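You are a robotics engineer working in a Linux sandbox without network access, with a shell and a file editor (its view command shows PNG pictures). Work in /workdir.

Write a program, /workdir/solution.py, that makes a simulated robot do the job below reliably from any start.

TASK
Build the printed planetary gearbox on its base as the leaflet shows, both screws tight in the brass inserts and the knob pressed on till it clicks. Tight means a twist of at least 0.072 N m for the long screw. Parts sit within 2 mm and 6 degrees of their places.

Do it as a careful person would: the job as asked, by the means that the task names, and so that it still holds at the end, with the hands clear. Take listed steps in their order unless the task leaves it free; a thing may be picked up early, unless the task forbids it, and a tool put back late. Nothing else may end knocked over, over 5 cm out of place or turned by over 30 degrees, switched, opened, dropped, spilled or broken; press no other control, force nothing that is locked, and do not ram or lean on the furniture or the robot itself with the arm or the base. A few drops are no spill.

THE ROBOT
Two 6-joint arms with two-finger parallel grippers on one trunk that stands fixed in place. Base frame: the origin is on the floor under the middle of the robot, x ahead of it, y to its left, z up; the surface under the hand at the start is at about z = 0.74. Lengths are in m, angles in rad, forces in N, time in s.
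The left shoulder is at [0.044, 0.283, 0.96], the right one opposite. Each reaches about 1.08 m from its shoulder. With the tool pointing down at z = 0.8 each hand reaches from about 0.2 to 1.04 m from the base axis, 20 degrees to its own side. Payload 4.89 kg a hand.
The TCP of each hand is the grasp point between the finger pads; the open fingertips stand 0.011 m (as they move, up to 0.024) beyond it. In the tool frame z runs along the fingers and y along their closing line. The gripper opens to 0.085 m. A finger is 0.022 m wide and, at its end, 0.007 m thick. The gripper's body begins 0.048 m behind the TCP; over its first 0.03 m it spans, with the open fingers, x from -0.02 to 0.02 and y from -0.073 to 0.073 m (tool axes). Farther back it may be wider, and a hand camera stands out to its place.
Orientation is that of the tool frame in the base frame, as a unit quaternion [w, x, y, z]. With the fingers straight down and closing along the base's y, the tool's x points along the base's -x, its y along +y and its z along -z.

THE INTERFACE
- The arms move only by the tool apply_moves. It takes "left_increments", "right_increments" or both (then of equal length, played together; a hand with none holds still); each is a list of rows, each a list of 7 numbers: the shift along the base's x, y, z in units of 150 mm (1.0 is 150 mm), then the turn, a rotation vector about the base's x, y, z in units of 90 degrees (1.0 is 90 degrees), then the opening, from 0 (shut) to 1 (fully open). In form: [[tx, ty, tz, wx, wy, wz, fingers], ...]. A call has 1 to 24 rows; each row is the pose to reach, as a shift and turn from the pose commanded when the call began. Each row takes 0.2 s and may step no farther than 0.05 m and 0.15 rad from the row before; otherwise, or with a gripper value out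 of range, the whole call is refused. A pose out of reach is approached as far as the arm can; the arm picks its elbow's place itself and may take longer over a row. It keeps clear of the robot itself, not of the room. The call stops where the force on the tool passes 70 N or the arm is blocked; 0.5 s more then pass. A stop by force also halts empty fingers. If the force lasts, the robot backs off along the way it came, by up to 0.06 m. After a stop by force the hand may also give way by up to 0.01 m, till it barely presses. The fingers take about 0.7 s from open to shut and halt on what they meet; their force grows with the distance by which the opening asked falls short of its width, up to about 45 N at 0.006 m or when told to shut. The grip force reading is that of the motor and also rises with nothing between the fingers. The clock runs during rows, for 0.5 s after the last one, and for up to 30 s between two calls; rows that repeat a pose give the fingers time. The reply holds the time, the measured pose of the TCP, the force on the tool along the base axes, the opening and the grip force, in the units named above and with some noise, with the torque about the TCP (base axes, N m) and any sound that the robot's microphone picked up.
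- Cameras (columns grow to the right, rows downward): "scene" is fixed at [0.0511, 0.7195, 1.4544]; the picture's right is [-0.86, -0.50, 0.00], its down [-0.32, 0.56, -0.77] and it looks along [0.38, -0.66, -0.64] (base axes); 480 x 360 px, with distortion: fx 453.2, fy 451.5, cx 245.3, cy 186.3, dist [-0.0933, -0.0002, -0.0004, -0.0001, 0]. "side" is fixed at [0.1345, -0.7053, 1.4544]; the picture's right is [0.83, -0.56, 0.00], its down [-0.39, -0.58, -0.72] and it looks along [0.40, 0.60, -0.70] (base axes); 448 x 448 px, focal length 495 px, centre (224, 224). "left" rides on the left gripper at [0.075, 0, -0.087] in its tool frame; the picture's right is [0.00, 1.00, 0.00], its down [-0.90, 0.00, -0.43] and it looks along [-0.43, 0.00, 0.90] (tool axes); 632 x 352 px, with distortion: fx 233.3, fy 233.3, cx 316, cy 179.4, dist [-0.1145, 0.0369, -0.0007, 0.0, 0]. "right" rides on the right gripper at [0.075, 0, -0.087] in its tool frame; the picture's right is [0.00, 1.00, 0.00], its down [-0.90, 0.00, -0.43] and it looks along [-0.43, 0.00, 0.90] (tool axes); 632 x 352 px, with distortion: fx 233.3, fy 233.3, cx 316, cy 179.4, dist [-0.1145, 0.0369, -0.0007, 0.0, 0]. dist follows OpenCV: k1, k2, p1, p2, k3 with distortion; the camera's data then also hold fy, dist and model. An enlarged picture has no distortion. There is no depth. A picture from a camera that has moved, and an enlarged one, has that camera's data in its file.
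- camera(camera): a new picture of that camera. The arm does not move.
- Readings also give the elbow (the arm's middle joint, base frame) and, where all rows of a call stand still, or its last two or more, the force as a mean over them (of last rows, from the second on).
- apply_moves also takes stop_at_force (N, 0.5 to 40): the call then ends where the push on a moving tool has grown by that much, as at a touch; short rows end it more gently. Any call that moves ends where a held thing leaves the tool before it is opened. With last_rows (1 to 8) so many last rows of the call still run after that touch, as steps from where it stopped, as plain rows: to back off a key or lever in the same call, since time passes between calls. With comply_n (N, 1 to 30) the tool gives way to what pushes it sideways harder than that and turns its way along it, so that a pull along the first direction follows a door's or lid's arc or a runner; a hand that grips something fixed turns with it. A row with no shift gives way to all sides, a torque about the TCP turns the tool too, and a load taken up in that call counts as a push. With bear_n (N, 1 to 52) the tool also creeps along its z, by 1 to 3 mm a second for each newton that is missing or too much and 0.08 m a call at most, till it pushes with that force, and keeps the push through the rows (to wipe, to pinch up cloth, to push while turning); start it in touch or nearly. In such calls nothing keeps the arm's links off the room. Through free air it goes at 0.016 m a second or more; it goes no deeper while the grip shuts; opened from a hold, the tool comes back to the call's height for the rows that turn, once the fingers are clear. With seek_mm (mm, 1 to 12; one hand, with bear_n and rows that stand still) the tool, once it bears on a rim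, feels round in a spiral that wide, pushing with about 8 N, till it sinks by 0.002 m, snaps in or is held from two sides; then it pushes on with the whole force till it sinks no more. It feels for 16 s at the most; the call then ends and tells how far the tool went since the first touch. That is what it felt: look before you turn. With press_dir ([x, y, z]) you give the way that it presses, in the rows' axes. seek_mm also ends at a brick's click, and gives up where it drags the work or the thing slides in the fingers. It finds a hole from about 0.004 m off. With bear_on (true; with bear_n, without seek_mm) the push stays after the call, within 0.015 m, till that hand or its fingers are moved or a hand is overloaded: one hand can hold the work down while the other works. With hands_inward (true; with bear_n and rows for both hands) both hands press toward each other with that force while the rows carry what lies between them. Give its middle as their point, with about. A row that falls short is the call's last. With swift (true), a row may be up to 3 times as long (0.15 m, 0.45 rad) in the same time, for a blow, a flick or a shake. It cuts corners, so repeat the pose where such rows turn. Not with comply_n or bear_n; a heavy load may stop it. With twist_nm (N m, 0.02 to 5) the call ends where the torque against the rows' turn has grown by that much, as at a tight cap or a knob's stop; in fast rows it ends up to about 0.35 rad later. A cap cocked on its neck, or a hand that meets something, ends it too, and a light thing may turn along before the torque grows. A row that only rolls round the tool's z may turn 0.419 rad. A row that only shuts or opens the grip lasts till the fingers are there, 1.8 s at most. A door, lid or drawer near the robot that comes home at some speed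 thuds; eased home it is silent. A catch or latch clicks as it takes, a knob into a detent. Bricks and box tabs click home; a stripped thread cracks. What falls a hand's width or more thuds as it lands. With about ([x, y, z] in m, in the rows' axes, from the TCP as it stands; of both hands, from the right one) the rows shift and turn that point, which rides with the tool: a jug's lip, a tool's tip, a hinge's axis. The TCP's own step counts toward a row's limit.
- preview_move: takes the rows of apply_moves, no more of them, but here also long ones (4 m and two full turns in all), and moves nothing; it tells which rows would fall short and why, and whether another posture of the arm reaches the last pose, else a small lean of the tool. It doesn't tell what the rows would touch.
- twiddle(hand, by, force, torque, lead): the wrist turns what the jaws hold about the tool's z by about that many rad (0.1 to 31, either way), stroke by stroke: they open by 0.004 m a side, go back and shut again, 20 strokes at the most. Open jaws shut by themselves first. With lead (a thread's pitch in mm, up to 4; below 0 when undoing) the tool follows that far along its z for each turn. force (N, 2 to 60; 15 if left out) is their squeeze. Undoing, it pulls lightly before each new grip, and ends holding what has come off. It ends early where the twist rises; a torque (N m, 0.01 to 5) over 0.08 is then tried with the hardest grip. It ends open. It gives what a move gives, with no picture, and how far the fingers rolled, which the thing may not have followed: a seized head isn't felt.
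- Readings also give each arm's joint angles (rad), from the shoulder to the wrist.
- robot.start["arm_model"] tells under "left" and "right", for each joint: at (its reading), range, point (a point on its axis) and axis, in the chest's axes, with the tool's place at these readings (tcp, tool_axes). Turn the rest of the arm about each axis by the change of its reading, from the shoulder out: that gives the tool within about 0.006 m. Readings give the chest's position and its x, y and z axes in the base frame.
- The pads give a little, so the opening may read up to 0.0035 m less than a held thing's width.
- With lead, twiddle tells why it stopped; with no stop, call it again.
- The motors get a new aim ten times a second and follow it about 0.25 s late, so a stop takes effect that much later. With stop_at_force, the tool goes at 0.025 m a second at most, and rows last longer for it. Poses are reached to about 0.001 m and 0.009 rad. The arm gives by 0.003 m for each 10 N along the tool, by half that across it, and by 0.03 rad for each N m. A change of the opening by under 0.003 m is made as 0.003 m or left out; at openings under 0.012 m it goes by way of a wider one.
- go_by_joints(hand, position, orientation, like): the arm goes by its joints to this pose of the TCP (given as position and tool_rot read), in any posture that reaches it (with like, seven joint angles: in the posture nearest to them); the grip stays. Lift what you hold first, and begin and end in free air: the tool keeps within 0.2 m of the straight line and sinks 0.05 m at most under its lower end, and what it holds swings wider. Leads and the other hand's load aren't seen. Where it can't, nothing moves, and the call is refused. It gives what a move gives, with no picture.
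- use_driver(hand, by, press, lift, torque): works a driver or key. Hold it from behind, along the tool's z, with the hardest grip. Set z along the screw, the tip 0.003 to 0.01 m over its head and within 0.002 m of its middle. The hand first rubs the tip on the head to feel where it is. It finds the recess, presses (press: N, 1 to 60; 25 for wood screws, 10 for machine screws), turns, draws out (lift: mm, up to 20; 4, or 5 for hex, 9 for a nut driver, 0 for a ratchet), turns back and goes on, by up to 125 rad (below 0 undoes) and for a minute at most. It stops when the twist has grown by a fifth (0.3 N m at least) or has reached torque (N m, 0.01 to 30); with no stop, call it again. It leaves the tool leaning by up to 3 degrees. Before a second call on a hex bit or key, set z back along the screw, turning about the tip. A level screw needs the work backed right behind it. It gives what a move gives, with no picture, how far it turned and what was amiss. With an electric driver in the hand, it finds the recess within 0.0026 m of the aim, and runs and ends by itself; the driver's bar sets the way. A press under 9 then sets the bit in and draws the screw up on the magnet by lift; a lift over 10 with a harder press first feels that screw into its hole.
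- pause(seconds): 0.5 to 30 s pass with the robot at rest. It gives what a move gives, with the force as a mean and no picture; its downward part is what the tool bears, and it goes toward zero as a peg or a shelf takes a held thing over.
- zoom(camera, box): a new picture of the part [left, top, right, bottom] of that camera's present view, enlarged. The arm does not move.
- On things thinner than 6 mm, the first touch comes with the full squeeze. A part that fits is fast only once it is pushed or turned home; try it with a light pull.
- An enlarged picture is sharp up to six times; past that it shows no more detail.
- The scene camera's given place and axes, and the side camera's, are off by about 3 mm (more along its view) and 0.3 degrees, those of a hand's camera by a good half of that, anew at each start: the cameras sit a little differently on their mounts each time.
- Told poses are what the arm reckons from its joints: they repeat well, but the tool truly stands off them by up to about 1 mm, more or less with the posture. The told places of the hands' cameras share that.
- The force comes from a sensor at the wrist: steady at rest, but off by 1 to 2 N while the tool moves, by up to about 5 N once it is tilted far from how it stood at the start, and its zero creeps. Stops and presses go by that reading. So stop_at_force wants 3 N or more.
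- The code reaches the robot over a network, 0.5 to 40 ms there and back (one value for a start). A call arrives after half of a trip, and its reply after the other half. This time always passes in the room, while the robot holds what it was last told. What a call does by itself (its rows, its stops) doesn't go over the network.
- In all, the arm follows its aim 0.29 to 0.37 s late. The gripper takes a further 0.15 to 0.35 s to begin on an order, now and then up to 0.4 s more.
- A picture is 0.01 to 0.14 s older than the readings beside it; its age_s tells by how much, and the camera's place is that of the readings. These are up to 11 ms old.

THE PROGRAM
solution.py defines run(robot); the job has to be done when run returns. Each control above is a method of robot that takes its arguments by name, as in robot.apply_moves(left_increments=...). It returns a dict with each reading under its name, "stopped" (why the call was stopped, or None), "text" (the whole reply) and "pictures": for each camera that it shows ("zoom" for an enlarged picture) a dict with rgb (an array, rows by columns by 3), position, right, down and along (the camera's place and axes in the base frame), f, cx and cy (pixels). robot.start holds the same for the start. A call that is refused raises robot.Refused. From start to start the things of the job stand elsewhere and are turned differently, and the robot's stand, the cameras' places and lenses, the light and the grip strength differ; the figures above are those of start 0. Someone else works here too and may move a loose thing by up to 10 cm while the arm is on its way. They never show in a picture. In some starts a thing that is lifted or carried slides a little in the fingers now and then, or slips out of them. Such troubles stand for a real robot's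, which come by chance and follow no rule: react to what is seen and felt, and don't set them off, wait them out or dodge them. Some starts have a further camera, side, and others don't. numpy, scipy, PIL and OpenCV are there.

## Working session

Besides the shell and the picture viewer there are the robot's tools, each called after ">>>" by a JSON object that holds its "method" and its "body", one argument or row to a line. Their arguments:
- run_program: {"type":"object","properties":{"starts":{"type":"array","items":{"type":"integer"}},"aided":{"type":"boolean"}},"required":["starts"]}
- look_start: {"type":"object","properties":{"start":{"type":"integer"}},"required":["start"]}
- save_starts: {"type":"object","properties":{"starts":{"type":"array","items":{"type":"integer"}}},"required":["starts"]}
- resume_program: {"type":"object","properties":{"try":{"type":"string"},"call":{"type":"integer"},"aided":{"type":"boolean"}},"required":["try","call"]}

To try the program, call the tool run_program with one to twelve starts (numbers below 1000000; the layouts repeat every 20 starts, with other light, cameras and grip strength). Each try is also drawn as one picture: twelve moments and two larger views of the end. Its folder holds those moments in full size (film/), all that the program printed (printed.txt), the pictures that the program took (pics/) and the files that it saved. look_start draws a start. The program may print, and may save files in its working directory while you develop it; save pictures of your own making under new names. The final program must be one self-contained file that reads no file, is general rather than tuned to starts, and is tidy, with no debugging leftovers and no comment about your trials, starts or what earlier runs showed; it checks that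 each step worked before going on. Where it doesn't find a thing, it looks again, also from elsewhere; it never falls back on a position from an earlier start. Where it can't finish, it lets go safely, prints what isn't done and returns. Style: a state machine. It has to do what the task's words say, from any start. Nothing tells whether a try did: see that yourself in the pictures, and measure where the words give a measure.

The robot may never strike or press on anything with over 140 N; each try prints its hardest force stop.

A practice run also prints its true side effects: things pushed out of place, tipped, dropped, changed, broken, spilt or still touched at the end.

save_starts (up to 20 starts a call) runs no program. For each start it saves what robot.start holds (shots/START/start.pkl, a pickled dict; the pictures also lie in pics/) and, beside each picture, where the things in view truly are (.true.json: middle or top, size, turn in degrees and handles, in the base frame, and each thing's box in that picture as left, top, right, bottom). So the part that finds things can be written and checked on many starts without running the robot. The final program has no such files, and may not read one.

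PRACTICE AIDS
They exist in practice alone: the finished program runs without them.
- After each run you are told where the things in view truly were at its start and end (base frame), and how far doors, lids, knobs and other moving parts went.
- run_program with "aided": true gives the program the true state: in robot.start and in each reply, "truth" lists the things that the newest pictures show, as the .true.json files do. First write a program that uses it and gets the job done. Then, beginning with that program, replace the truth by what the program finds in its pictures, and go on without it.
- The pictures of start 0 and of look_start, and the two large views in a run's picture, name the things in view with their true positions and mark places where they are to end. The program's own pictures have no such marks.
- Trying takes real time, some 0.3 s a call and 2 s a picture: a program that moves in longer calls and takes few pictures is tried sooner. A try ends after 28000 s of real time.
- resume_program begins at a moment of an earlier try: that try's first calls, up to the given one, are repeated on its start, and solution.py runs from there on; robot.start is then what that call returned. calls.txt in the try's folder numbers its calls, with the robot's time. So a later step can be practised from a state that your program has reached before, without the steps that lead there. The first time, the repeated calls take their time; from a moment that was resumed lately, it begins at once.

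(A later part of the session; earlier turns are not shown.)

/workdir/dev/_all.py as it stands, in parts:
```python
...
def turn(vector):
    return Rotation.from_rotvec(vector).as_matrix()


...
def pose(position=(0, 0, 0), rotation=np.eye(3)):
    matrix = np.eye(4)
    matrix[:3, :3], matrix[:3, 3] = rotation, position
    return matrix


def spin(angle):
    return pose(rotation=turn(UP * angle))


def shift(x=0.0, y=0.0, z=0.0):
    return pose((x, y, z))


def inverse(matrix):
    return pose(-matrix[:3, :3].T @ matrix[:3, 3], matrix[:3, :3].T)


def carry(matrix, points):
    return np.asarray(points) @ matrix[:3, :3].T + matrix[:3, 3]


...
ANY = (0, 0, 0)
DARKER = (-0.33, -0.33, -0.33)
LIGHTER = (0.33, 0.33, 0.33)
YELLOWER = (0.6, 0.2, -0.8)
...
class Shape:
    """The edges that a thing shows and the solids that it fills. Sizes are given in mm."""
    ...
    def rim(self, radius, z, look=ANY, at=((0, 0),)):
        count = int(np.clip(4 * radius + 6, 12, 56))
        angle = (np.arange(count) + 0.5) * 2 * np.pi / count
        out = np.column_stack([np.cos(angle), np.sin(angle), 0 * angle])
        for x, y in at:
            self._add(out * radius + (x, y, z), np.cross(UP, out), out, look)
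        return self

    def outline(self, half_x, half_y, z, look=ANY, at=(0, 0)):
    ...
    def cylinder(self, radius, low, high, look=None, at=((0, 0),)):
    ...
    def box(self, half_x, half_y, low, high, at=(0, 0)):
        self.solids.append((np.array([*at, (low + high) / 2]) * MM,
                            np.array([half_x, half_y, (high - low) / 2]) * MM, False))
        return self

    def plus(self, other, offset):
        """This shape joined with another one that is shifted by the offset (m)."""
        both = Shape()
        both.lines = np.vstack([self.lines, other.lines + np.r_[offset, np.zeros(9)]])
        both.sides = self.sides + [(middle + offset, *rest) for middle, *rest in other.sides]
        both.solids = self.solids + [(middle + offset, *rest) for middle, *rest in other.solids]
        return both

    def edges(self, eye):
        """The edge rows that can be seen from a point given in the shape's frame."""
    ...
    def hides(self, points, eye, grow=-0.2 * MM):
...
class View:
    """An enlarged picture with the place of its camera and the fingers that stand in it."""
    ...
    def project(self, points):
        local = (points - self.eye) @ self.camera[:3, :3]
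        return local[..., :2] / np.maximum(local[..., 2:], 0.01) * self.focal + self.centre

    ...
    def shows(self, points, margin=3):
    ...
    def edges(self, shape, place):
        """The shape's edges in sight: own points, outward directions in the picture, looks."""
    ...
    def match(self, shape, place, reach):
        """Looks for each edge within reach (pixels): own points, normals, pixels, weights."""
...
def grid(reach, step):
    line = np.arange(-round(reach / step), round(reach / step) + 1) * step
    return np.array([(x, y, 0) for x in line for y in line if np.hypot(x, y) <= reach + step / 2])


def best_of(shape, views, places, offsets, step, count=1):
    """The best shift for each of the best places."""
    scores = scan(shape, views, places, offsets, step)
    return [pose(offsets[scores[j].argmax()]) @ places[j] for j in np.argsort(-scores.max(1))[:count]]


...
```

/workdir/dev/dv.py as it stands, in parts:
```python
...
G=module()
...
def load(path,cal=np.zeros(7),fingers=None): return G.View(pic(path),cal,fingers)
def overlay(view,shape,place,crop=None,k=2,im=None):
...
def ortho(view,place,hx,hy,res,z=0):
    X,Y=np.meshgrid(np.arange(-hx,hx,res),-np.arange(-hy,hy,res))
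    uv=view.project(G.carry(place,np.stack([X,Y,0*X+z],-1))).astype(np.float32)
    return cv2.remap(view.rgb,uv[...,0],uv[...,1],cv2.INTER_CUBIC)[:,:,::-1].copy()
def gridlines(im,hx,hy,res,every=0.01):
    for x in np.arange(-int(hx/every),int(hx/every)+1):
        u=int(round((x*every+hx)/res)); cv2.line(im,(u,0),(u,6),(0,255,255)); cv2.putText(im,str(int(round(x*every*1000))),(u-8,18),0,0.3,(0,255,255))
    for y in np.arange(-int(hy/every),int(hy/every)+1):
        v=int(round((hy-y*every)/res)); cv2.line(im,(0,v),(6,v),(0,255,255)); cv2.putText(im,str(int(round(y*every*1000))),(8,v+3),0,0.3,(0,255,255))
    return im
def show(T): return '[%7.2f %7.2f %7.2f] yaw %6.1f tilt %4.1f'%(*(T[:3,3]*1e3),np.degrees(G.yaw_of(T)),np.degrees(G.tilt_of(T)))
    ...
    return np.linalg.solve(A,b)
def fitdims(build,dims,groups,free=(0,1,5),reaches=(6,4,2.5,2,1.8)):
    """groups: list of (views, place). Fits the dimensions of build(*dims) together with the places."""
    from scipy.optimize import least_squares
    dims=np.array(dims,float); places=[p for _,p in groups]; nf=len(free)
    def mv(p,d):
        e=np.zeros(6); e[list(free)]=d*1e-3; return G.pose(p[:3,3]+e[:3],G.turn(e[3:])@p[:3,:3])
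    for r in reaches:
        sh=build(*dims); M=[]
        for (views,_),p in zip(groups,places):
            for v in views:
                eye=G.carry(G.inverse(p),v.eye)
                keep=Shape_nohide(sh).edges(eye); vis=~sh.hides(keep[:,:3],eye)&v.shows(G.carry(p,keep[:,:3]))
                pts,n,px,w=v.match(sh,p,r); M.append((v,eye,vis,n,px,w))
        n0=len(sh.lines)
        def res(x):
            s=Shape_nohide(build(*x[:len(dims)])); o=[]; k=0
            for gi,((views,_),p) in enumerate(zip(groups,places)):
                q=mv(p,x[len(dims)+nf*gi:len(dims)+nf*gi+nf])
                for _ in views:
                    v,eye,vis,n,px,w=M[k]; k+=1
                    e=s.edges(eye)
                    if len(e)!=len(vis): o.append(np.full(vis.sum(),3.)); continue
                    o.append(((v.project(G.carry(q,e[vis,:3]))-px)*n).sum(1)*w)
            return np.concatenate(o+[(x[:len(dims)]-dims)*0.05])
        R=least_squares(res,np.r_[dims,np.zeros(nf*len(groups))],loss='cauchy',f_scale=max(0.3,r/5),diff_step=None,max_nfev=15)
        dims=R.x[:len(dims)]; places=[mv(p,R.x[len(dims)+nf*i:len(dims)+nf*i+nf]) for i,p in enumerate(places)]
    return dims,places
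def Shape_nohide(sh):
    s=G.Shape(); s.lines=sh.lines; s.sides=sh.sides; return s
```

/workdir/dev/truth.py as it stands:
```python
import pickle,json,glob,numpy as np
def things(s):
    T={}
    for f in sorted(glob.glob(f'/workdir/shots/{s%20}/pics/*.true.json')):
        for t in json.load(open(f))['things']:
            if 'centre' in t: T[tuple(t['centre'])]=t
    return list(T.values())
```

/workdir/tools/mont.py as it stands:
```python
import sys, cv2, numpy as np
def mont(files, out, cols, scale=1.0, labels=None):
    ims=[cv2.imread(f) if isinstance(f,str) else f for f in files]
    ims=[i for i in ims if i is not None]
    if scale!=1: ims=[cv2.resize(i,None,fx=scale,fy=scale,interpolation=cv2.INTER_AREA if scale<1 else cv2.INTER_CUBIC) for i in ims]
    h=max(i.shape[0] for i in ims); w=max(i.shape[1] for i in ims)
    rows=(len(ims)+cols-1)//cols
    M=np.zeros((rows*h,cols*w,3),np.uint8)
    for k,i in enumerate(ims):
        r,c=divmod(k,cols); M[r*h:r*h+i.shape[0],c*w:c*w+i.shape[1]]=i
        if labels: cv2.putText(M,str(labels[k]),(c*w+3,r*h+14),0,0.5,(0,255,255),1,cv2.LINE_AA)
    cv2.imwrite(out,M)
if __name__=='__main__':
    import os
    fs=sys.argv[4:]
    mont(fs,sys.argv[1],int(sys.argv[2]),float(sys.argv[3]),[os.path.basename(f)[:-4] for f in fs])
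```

View /workdir/v/o.png

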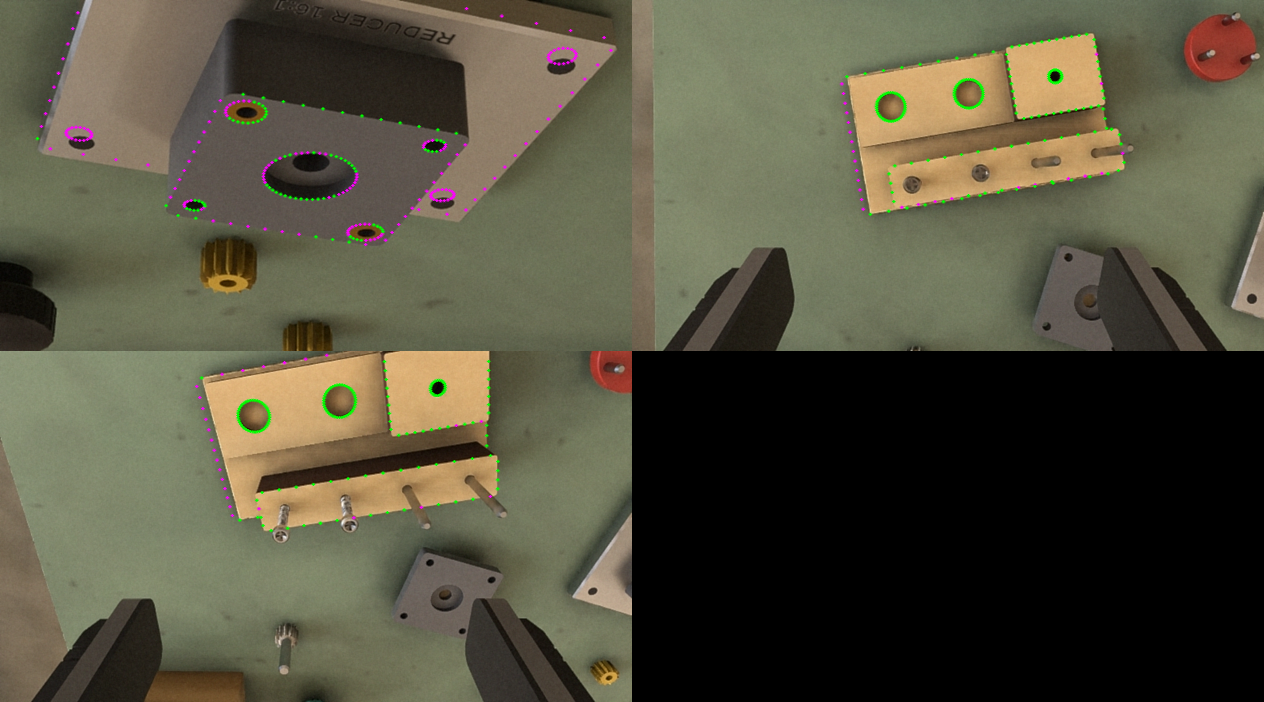

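```bash
cd /workdir && cat > dev/m3.py <<'EOF'
import sys; sys.path.insert(0,'/workdir/dev')
from dv import *
from gearbox import *
P4='runs/004_start0/pics/%03d_zoom.png'; P5='runs/005_start0/pics/%03d_zoom.png'
log=pickle.load(open('runs/006_start0/calib.pkl','rb'))
base=G.pose((0.3959,-0.0025,0.74))@G.spin(np.radians(-109))
V=[View(l[4],calR) for l in log if l[0]=='right'][::2]+[load(P4%5,calR),load(P4%7,calR)]
C4=lambda a,b:[(a,b),(-a,b),(-a,-b),(a,-b)]
ims=[]
def go(name,mk,d0,V,p0,free=(0,1,5),reaches=(6,4,2.5,2,1.8),coarse=0):
    if coarse:
        p0=best_of(mk(*d0),V,[p0@spin(a) for a in np.arange(0,coarse,0.08)],grid(0.003,0.0005),0.0007)[0]
    d,p=fitdims(mk,d0,[(V,p0)],free=free,reaches=reaches); print(name,d.round(2),show(p[0]))
    for v in V[-2:]: ims.append(overlay(v,mk(*d),p[0],crop=340))
def mk(hx,hy,zp,r,px,py,b,zt):
    s=Shape().box(29,29,0,29.8).rim(r,zp,DARKER,C4(hx,hy)).outline(px,py,zp).outline(b,b,zt)
    return s.rim(4.5,30,YELLOWER,[(-22.5,22.5),(22.5,-22.5)]).rim(2.55,30,DARKER,[(22.5,22.5),(-22.5,-22.5)]).rim(11.12,30,DARKER)
go('base',mk,[50,35,10,3.25,60,45,29,30],V,base,(0,1,2,5))
Z=0.7396
L=lambda *n:[load(P4%k,calR) for k in n]
PIN=[(15*np.cos(a),15*np.sin(a)) for a in np.arange(3)*2*np.pi/3]
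def car(r,lo,hi,top,rt,rp):
    return Shape().cylinder(r,lo,hi,ANY).rim(r,hi).rim(r,lo).cylinder(rp,hi,top-1,ANY,PIN).rim(rt,top,LIGHTER,PIN).rim(rp,top-1,ANY,PIN)
go('oc',car,[20,16,24,35,1.55,2.4],L(11,13),pose((0.256,-0.088,Z)),coarse=2.1)
go('mc',car,[20,13,21,32,1.55,2.4],L(17,19),pose((0.532,-0.257,Z)),coarse=2.1)
go('sun',lambda r,top,rt,hub,hz:Shape().cylinder(r,13,top-1,ANY).rim(rt,top).rim(r,top-1).rim(hub,hz),[3.85,42,3,5.95,13],L(23,25),pose((0.454,-0.2775,Z)),(0,1),coarse=0.01)
go('planet',lambda b,h,z:Shape().rim(b,z,DARKER).rim(h,z,LIGHTER),[2.6,5.95,12],L(29,31),pose((0.492,-0.028,Z)),(0,1),coarse=0.01)
go('ring',lambda h,r,z,root,c:Shape().box(h,h,0,z).outline(h,h,z).outline(h,h,0).rim(r,z,DARKER,C4(c,c)).rim(root,z,DARKER),[29,2.72,24,23.8,22.5],L(35,37),pose((0.454,0.155,Z)),coarse=1.6)
go('bearing',lambda a,b,c,d,z:Shape().cylinder(d,0,z,ANY).rim(a,z).rim(b,z,LIGHTER).rim(c,z,DARKER).rim(d,z).rim(d,0),[4,6,9.4,11,7],L(41,43),pose((0.358,0.107,Z+0.013)),(0,1,2),coarse=0.01)
go('cover',lambda h,r,z,p,c,fr,fz:Shape().box(h,h,0,z).outline(h,h,z).outline(h,h,0).rim(r,z,DARKER,C4(c,c)).rim(p,z,DARKER).plus(Shape().rim(fr,fz),np.zeros(3)),[29,2.72,8,11.16,22.5,4.4,4],L(47,49),pose((0.4124,-0.1658,Z+0.010)),(0,1,2,5),coarse=1.6)
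go('knob',lambda r,z,lo:Shape().cylinder(r,lo,z,DARKER).rim(r,z,DARKER).rim(r,lo,DARKER),[16.8,22,10],L(53,55),pose((0.5101,-0.1007,Z)),(0,1),coarse=0.01)
V=[load(P5%n,calR) for n in (33,36)]
go('screw',lambda r,z,lo,rs:Shape().cylinder(r,lo,z,ANY).rim(r,z).rim(r,lo).cylinder(rs,30,lo,ANY),[4.5,65,61.5,2.3],V,pose((0.3315,-0.2384,Z+0.006)),(0,1),coarse=0.01)
mont(ims,'v/o.png',4)
EOF
time python3 dev/m3.py
```

```text
base [50.   35.   10.    3.25 60.   45.   29.   30.  ] [ 395.90   -2.50  740.00] yaw -109.0 tilt  0.0
oc [19.95 16.14 24.14 35.28  1.54  2.44] [ 255.68  -87.88  739.60] yaw   55.0 tilt  0.0
mc [20.   13.   21.   32.    1.55  2.4 ] [ 531.50 -256.50  739.60] yaw  105.4 tilt  0.0
sun [ 3.85 42.    3.    5.95 13.  ] [ 454.00 -277.50  739.60] yaw    0.0 tilt  0.0
planet [ 2.57  6.   11.98] [ 492.02  -28.16  739.60] yaw    0.0 tilt  0.0
ring [29.11  2.5  23.8  23.92 22.56] [ 453.24  155.36  739.60] yaw   41.4 tilt  0.0
bearing [ 4.   6.   9.4 11.   7. ] [ 358.00  107.00  752.60] yaw    0.0 tilt  0.0
cover [29.07  2.72  8.   11.15 22.54  4.4   4.  ] [ 412.39 -165.82  749.52] yaw   72.2 tilt  0.0
knob [16.87 22.   10.  ] [ 509.96 -100.68  739.60] yaw    0.0 tilt  0.0
screw [ 4.5 65.  61.5  2.3] [ 331.50 -238.40  745.60] yaw    0.0 tilt  0.0
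real	0m5.285s
user	0m5.714s
sys	0m0.171s
```

View /workdir/v/o.png

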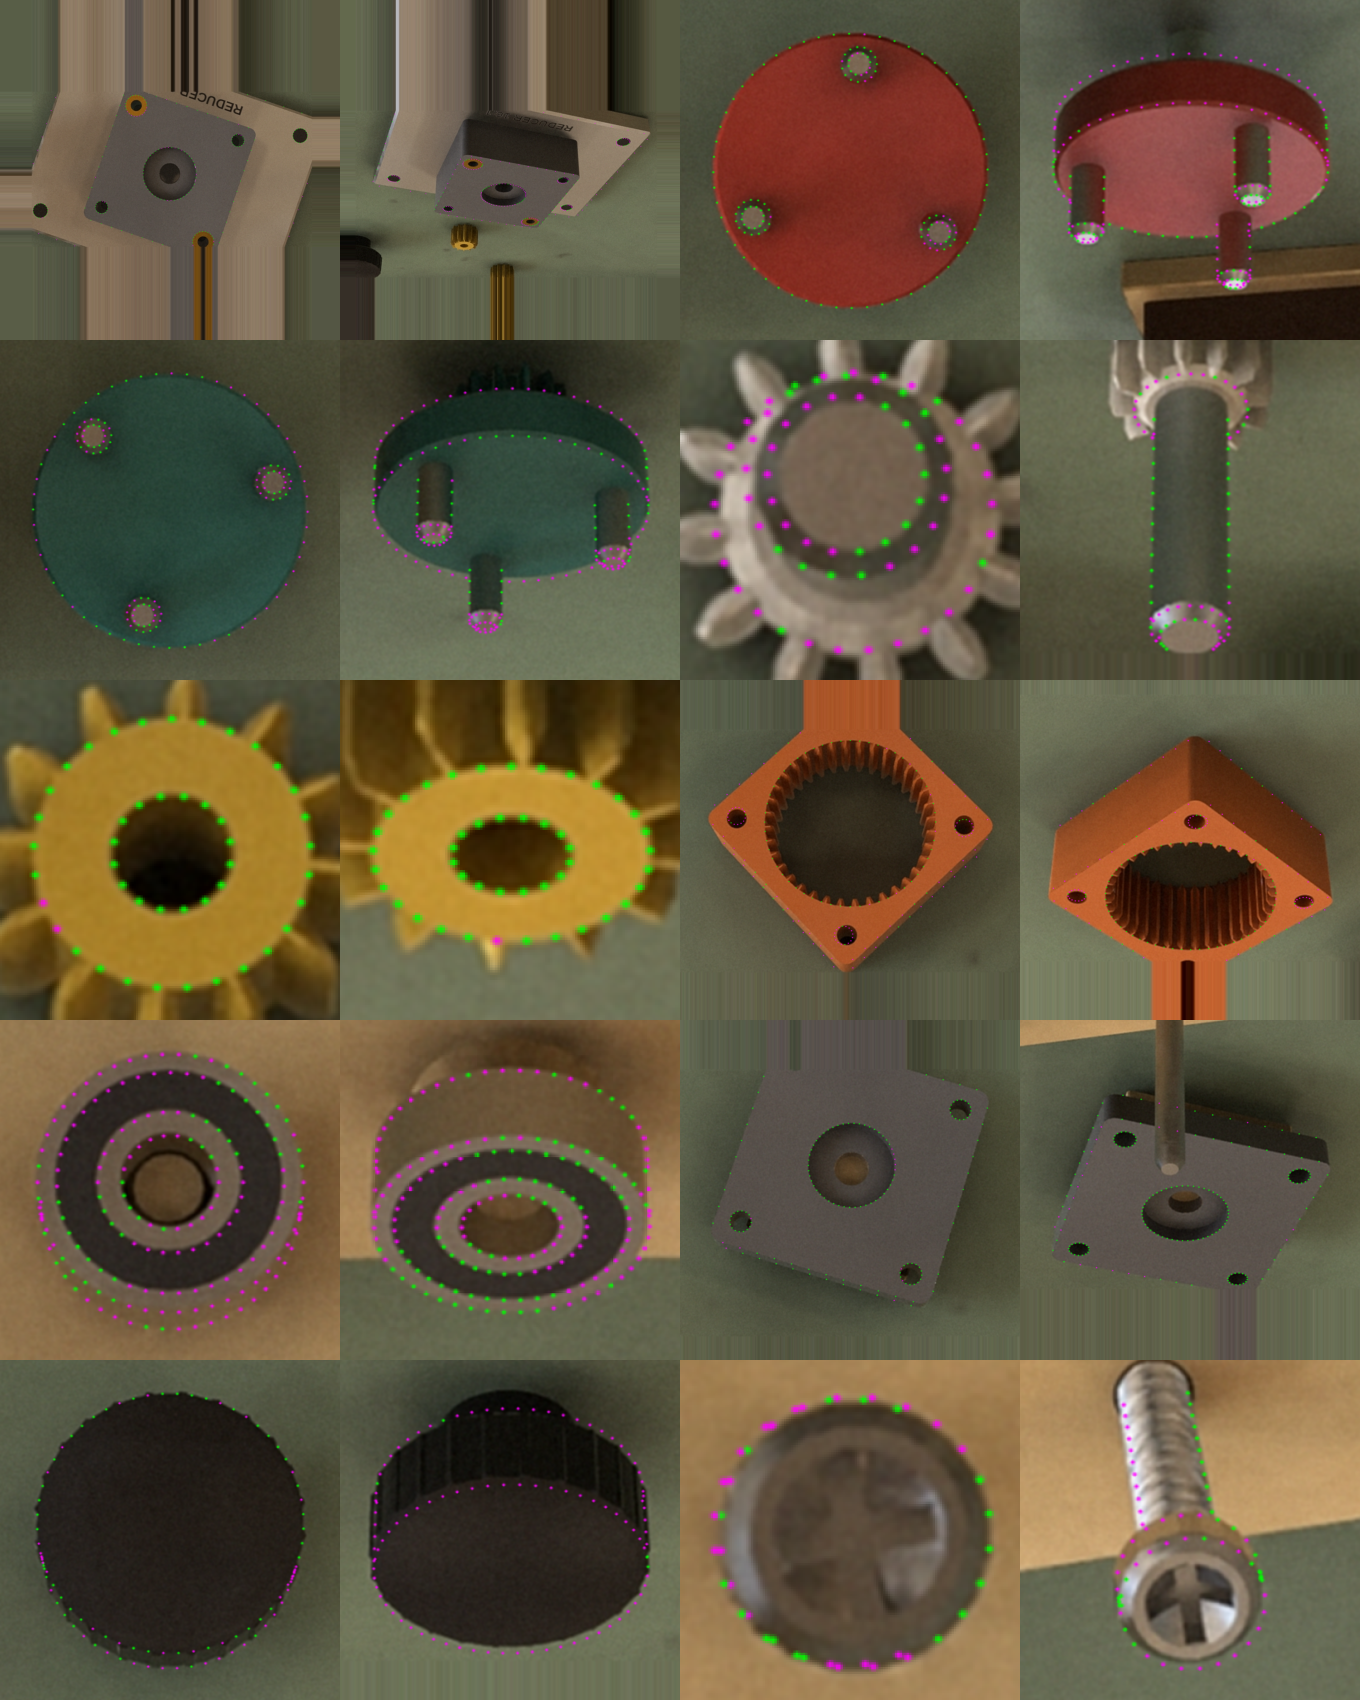

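```bash
cd /workdir && python3 - <<'EOF'
s=open('dev/dv.py').read()
a=s.index('def fitdims'); b=s.index('def Shape_nohide')
s=s[:a]+'''def fitdims(build,dims,groups,free=(0,1,5),reaches=(6,4,2.5,2,1.8)):
    dims=np.array(dims,float)+0.0031; places=[p for _,p in groups]; nf=len(free); nd=len(dims)
    def mv(p,d):
        e=np.zeros(6); e[list(free)]=d*1e-3; return G.pose(p[:3,3]+e[:3],G.turn(e[3:])@p[:3,:3])
    for r in list(reaches)+[reaches[-1]]*4:
      for rep in range(2):
        sh=build(*dims); M=[]
        for (views,_),p in zip(groups,places):
            for v in views:
                eye=G.carry(G.inverse(p),v.eye)
                keep=Shape_nohide(sh).edges(eye); vis=~sh.hides(keep[:,:3],eye)&v.shows(G.carry(p,keep[:,:3]))
                pts,n,px,w=v.match(sh,p,r); M.append((v,eye,vis,n,px,w))
        def res(x):
            s=Shape_nohide(build(*x[:nd])); o=[]; k=0
            for gi,((views,_),p) in enumerate(zip(groups,places)):
                q=mv(p,x[nd+nf*gi:nd+nf*gi+nf])
                for _ in views:
                    v,eye,vis,n,px,w=M[k]; k+=1
                    e=s.edges(eye)
                    if len(e)!=len(vis): return None
                    o.append(((v.project(G.carry(q,e[vis,:3]))-px)*n).sum(1))
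            return np.concatenate(o)
        x=np.r_[dims,np.zeros(nf*len(groups))]; e0=res(x); J=[]
        for i in range(len(x)):
            for h in (1e-4,-1e-4):
                e=res(x+np.eye(len(x))[i]*h)
                if e is not None: break
            J.append((e-e0)/h)
        J=np.array(J).T; W=np.concatenate([m[5] for m in M]); d=np.zeros(len(x))
        for _ in range(4):
            w=W/(1+((e0+J@d)/(0.35*r))**2)**2
            d=-np.linalg.solve(J.T@(J*w[:,None])+0.5*np.eye(len(x)),J.T@(e0*w))
        x=x+d; dims=x[:nd]; places=[mv(p,x[nd+nf*i:nd+nf*i+nf]) for i,p in enumerate(places)]
    return dims,places
'''+s[b:]
open('dev/dv.py','w').write(s)
s=open('dev/m3.py').read()
s=s.replace('''def car(r,lo,hi,top,rt,rp):
    return Shape().cylinder(r,lo,hi,ANY).rim(r,hi).rim(r,lo).cylinder(rp,hi,top-1,ANY,PIN).rim(rt,top,LIGHTER,PIN).rim(rp,top-1,ANY,PIN)''','''def car(r,lo,hi,top,rt,rp,sh):
    return Shape().cylinder(r,lo,hi,ANY).rim(r,hi).rim(r,lo).cylinder(rp,hi,sh,ANY,PIN).rim(rt,top,ANY,PIN).rim(rp,sh,ANY,PIN)''')
s=s.replace('[20,16,24,35,1.55,2.4]','[20,16.6,23.5,35,1.55,2.4,34]').replace('[20,13,21,32,1.55,2.4]','[20,13.6,20.5,32,1.55,2.4,31]')
s=s.replace("lambda r,top,rt,hub,hz:Shape().cylinder(r,13,top-1,ANY).rim(rt,top).rim(r,top-1).rim(hub,hz),[3.85,42,3,5.95,13]","lambda r,top,rt,hub,hz,sh:Shape().cylinder(r,13,sh,ANY).rim(rt,top).rim(r,sh).rim(hub,hz),[3.85,42,2.9,5.95,13,41]")
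s=s.replace("[16.8,22,10]","[16.8,22,11]")
s=s.replace("lambda r,z,lo,rs:Shape().cylinder(r,lo,z,ANY).rim(r,z).rim(r,lo).cylinder(rs,30,lo,ANY),[4.5,65,61.5,2.3]","lambda r,z,lo,rs,rt,zt:Shape().cylinder(r,lo,z,ANY).rim(r,z).rim(r,lo).cylinder(rs,30,lo,ANY).rim(rt,zt),[4.5,63.5,61,2.4,3.4,65]")
s=s.replace("mont(ims","""V=L(19,49)[1:]+[load(P5%n,calR) for n in (34,37)]
go('dowel',lambda r,sh,rt,z:Shape().cylinder(r,31,sh,ANY).rim(rt,z,ANY),[2.4,75,1.5,78],V,pose((0.3260,-0.2037,Z+0.006)),(0,1,3,4),coarse=0.01)
ims=ims[2:]; mont(ims""")
open('dev/m3.py','w').write(s)
EOF
time python3 dev/m3.py
```

```text
base [50.05 35.04 10.01  3.21 58.87 43.88 29.05 29.94] [ 395.93   -2.46  739.58] yaw -109.0 tilt  0.0
oc [19.92 17.12 24.7  35.4   1.55  2.46 34.09] [ 255.63  -87.85  739.60] yaw   55.5 tilt  0.0
mc [20.02 13.36 20.03 31.72  1.55  2.45 30.39] [ 531.52 -256.69  739.60] yaw  105.3 tilt  0.0
sun [ 3.96 41.89  2.78  5.9  11.55 40.61] [ 454.02 -277.38  739.60] yaw    0.0 tilt  0.0
planet [ 2.59  6.05 11.99] [ 492.02  -28.18  739.60] yaw    0.0 tilt  0.0
ring [29.07  2.71 23.87 23.92 22.52] [ 453.19  155.38  739.60] yaw   43.0 tilt  0.0
bearing [ 3.97  5.97  9.38 11.    7.09] [ 357.77  106.80  752.54] yaw    0.0 tilt  0.0
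cover [29.07  2.72  8.   11.16 22.53  4.4   4.  ] [ 412.39 -165.82  749.52] yaw   72.2 tilt  0.0
knob [16.99 21.05 11.12] [ 509.76 -100.73  739.60] yaw    0.0 tilt  0.0
screw [ 4.51 64.07 60.91  2.53  3.61 65.01] [ 331.61 -238.47  745.60] yaw    0.0 tilt  0.0
dowel [ 2.51 75.    1.4  77.99] [ 325.96 -204.03  745.60] yaw   -0.0 tilt  0.1
real	0m6.779s
user	0m6.816s
sys	0m0.180s
```

View /workdir/v/o.png

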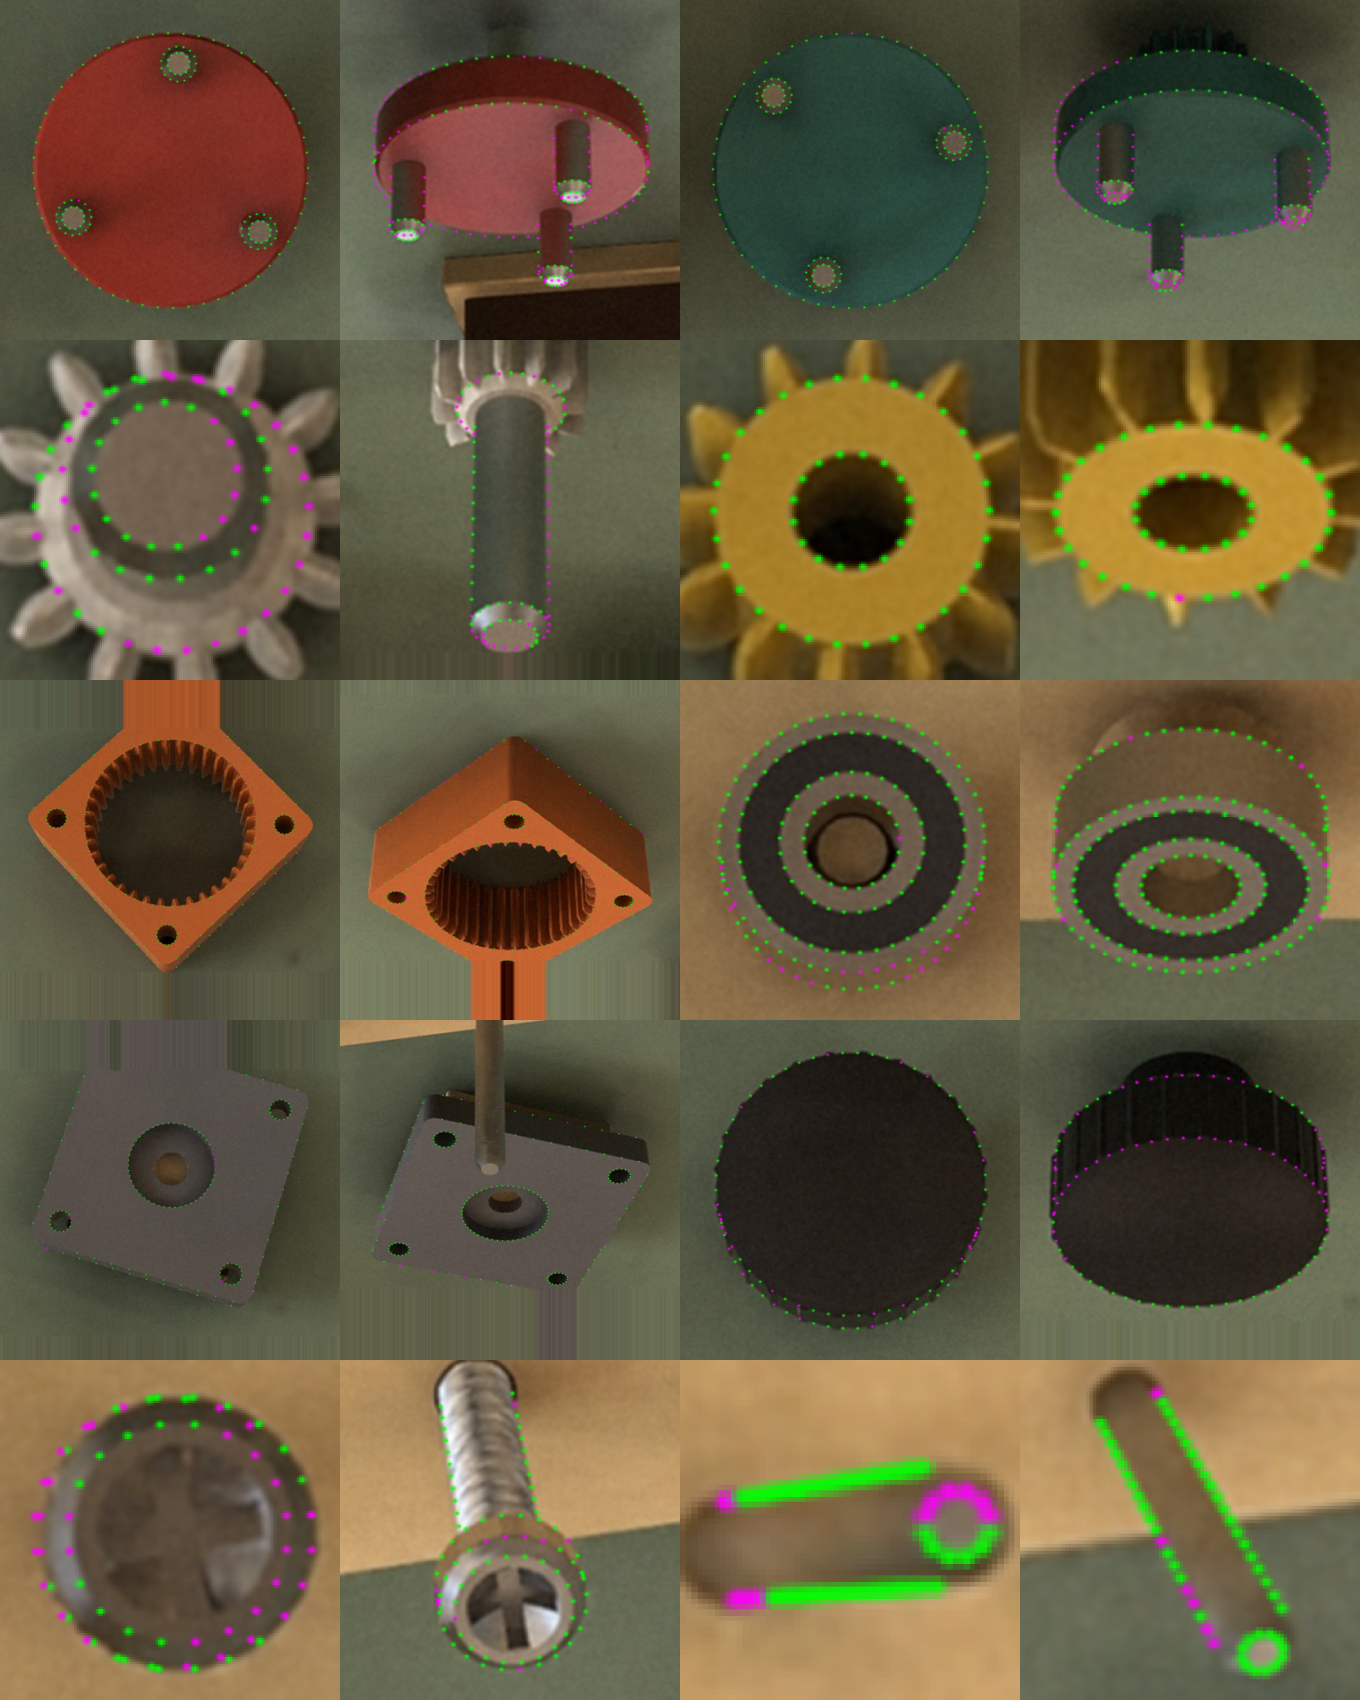

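```bash
cd /workdir && cat > dev/m4.py <<'EOF'
import sys; sys.path.insert(0,'/workdir/dev')
from dv import *
from gearbox import *
P5='runs/005_start0/pics/%03d_zoom.png'
drv=pose((0.527,-0.3675,0.7396))@spin(np.radians(-90))
ims=[]
v=load(P5%22,calR)
for z in (0.226,0.07): ims.append(gridlines(ortho(v,drv,0.065,0.045,0.0002,z),0.065,0.045,0.0002))
side=drv@shift(z=0.14)@pose(rotation=turn([np.pi/2,0,0]))
ims.append(gridlines(ortho(load(P5%16,calR),side,0.065,0.09,0.0004),0.065,0.09,0.0004))
side=drv@shift(z=0.11)@spin(np.pi/2)@pose(rotation=turn([np.pi/2,0,0]))
ims.append(gridlines(ortho(load(P5%28,calL),side,0.065,0.045,0.0002),0.065,0.045,0.0002))
brd=pose((0.330,0.1068,0.7396))@spin(np.radians(90))
V=[load(f) for f in sorted(glob.glob('runs/009_start21/pics/*_zoom.png'))]
from truth import things
b=[t['centre'] for t in things(21) if 'bearing' in t['name']]; print(b,[t['yaw'] for t in things(21) if 'bearing' in t['name']])
m=np.mean(b,0); d=np.array(b[0])-b[1]
brd=pose((m[0],m[1],0.74))@spin(np.arctan2(d[1],d[0])-np.pi/2)
for v in V[4:6]: ims.append(gridlines(ortho(v,brd@shift(0.06),0.11,0.07,0.00034,0.006),0.11,0.07,0.00034))
mont(ims,'v/o.png',2)
EOF
python3 dev/m4.py
```

```text
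[[0.302, 0.088, 0.756], [0.357, 0.099, 0.756]] [-79.0, -79.0]
```

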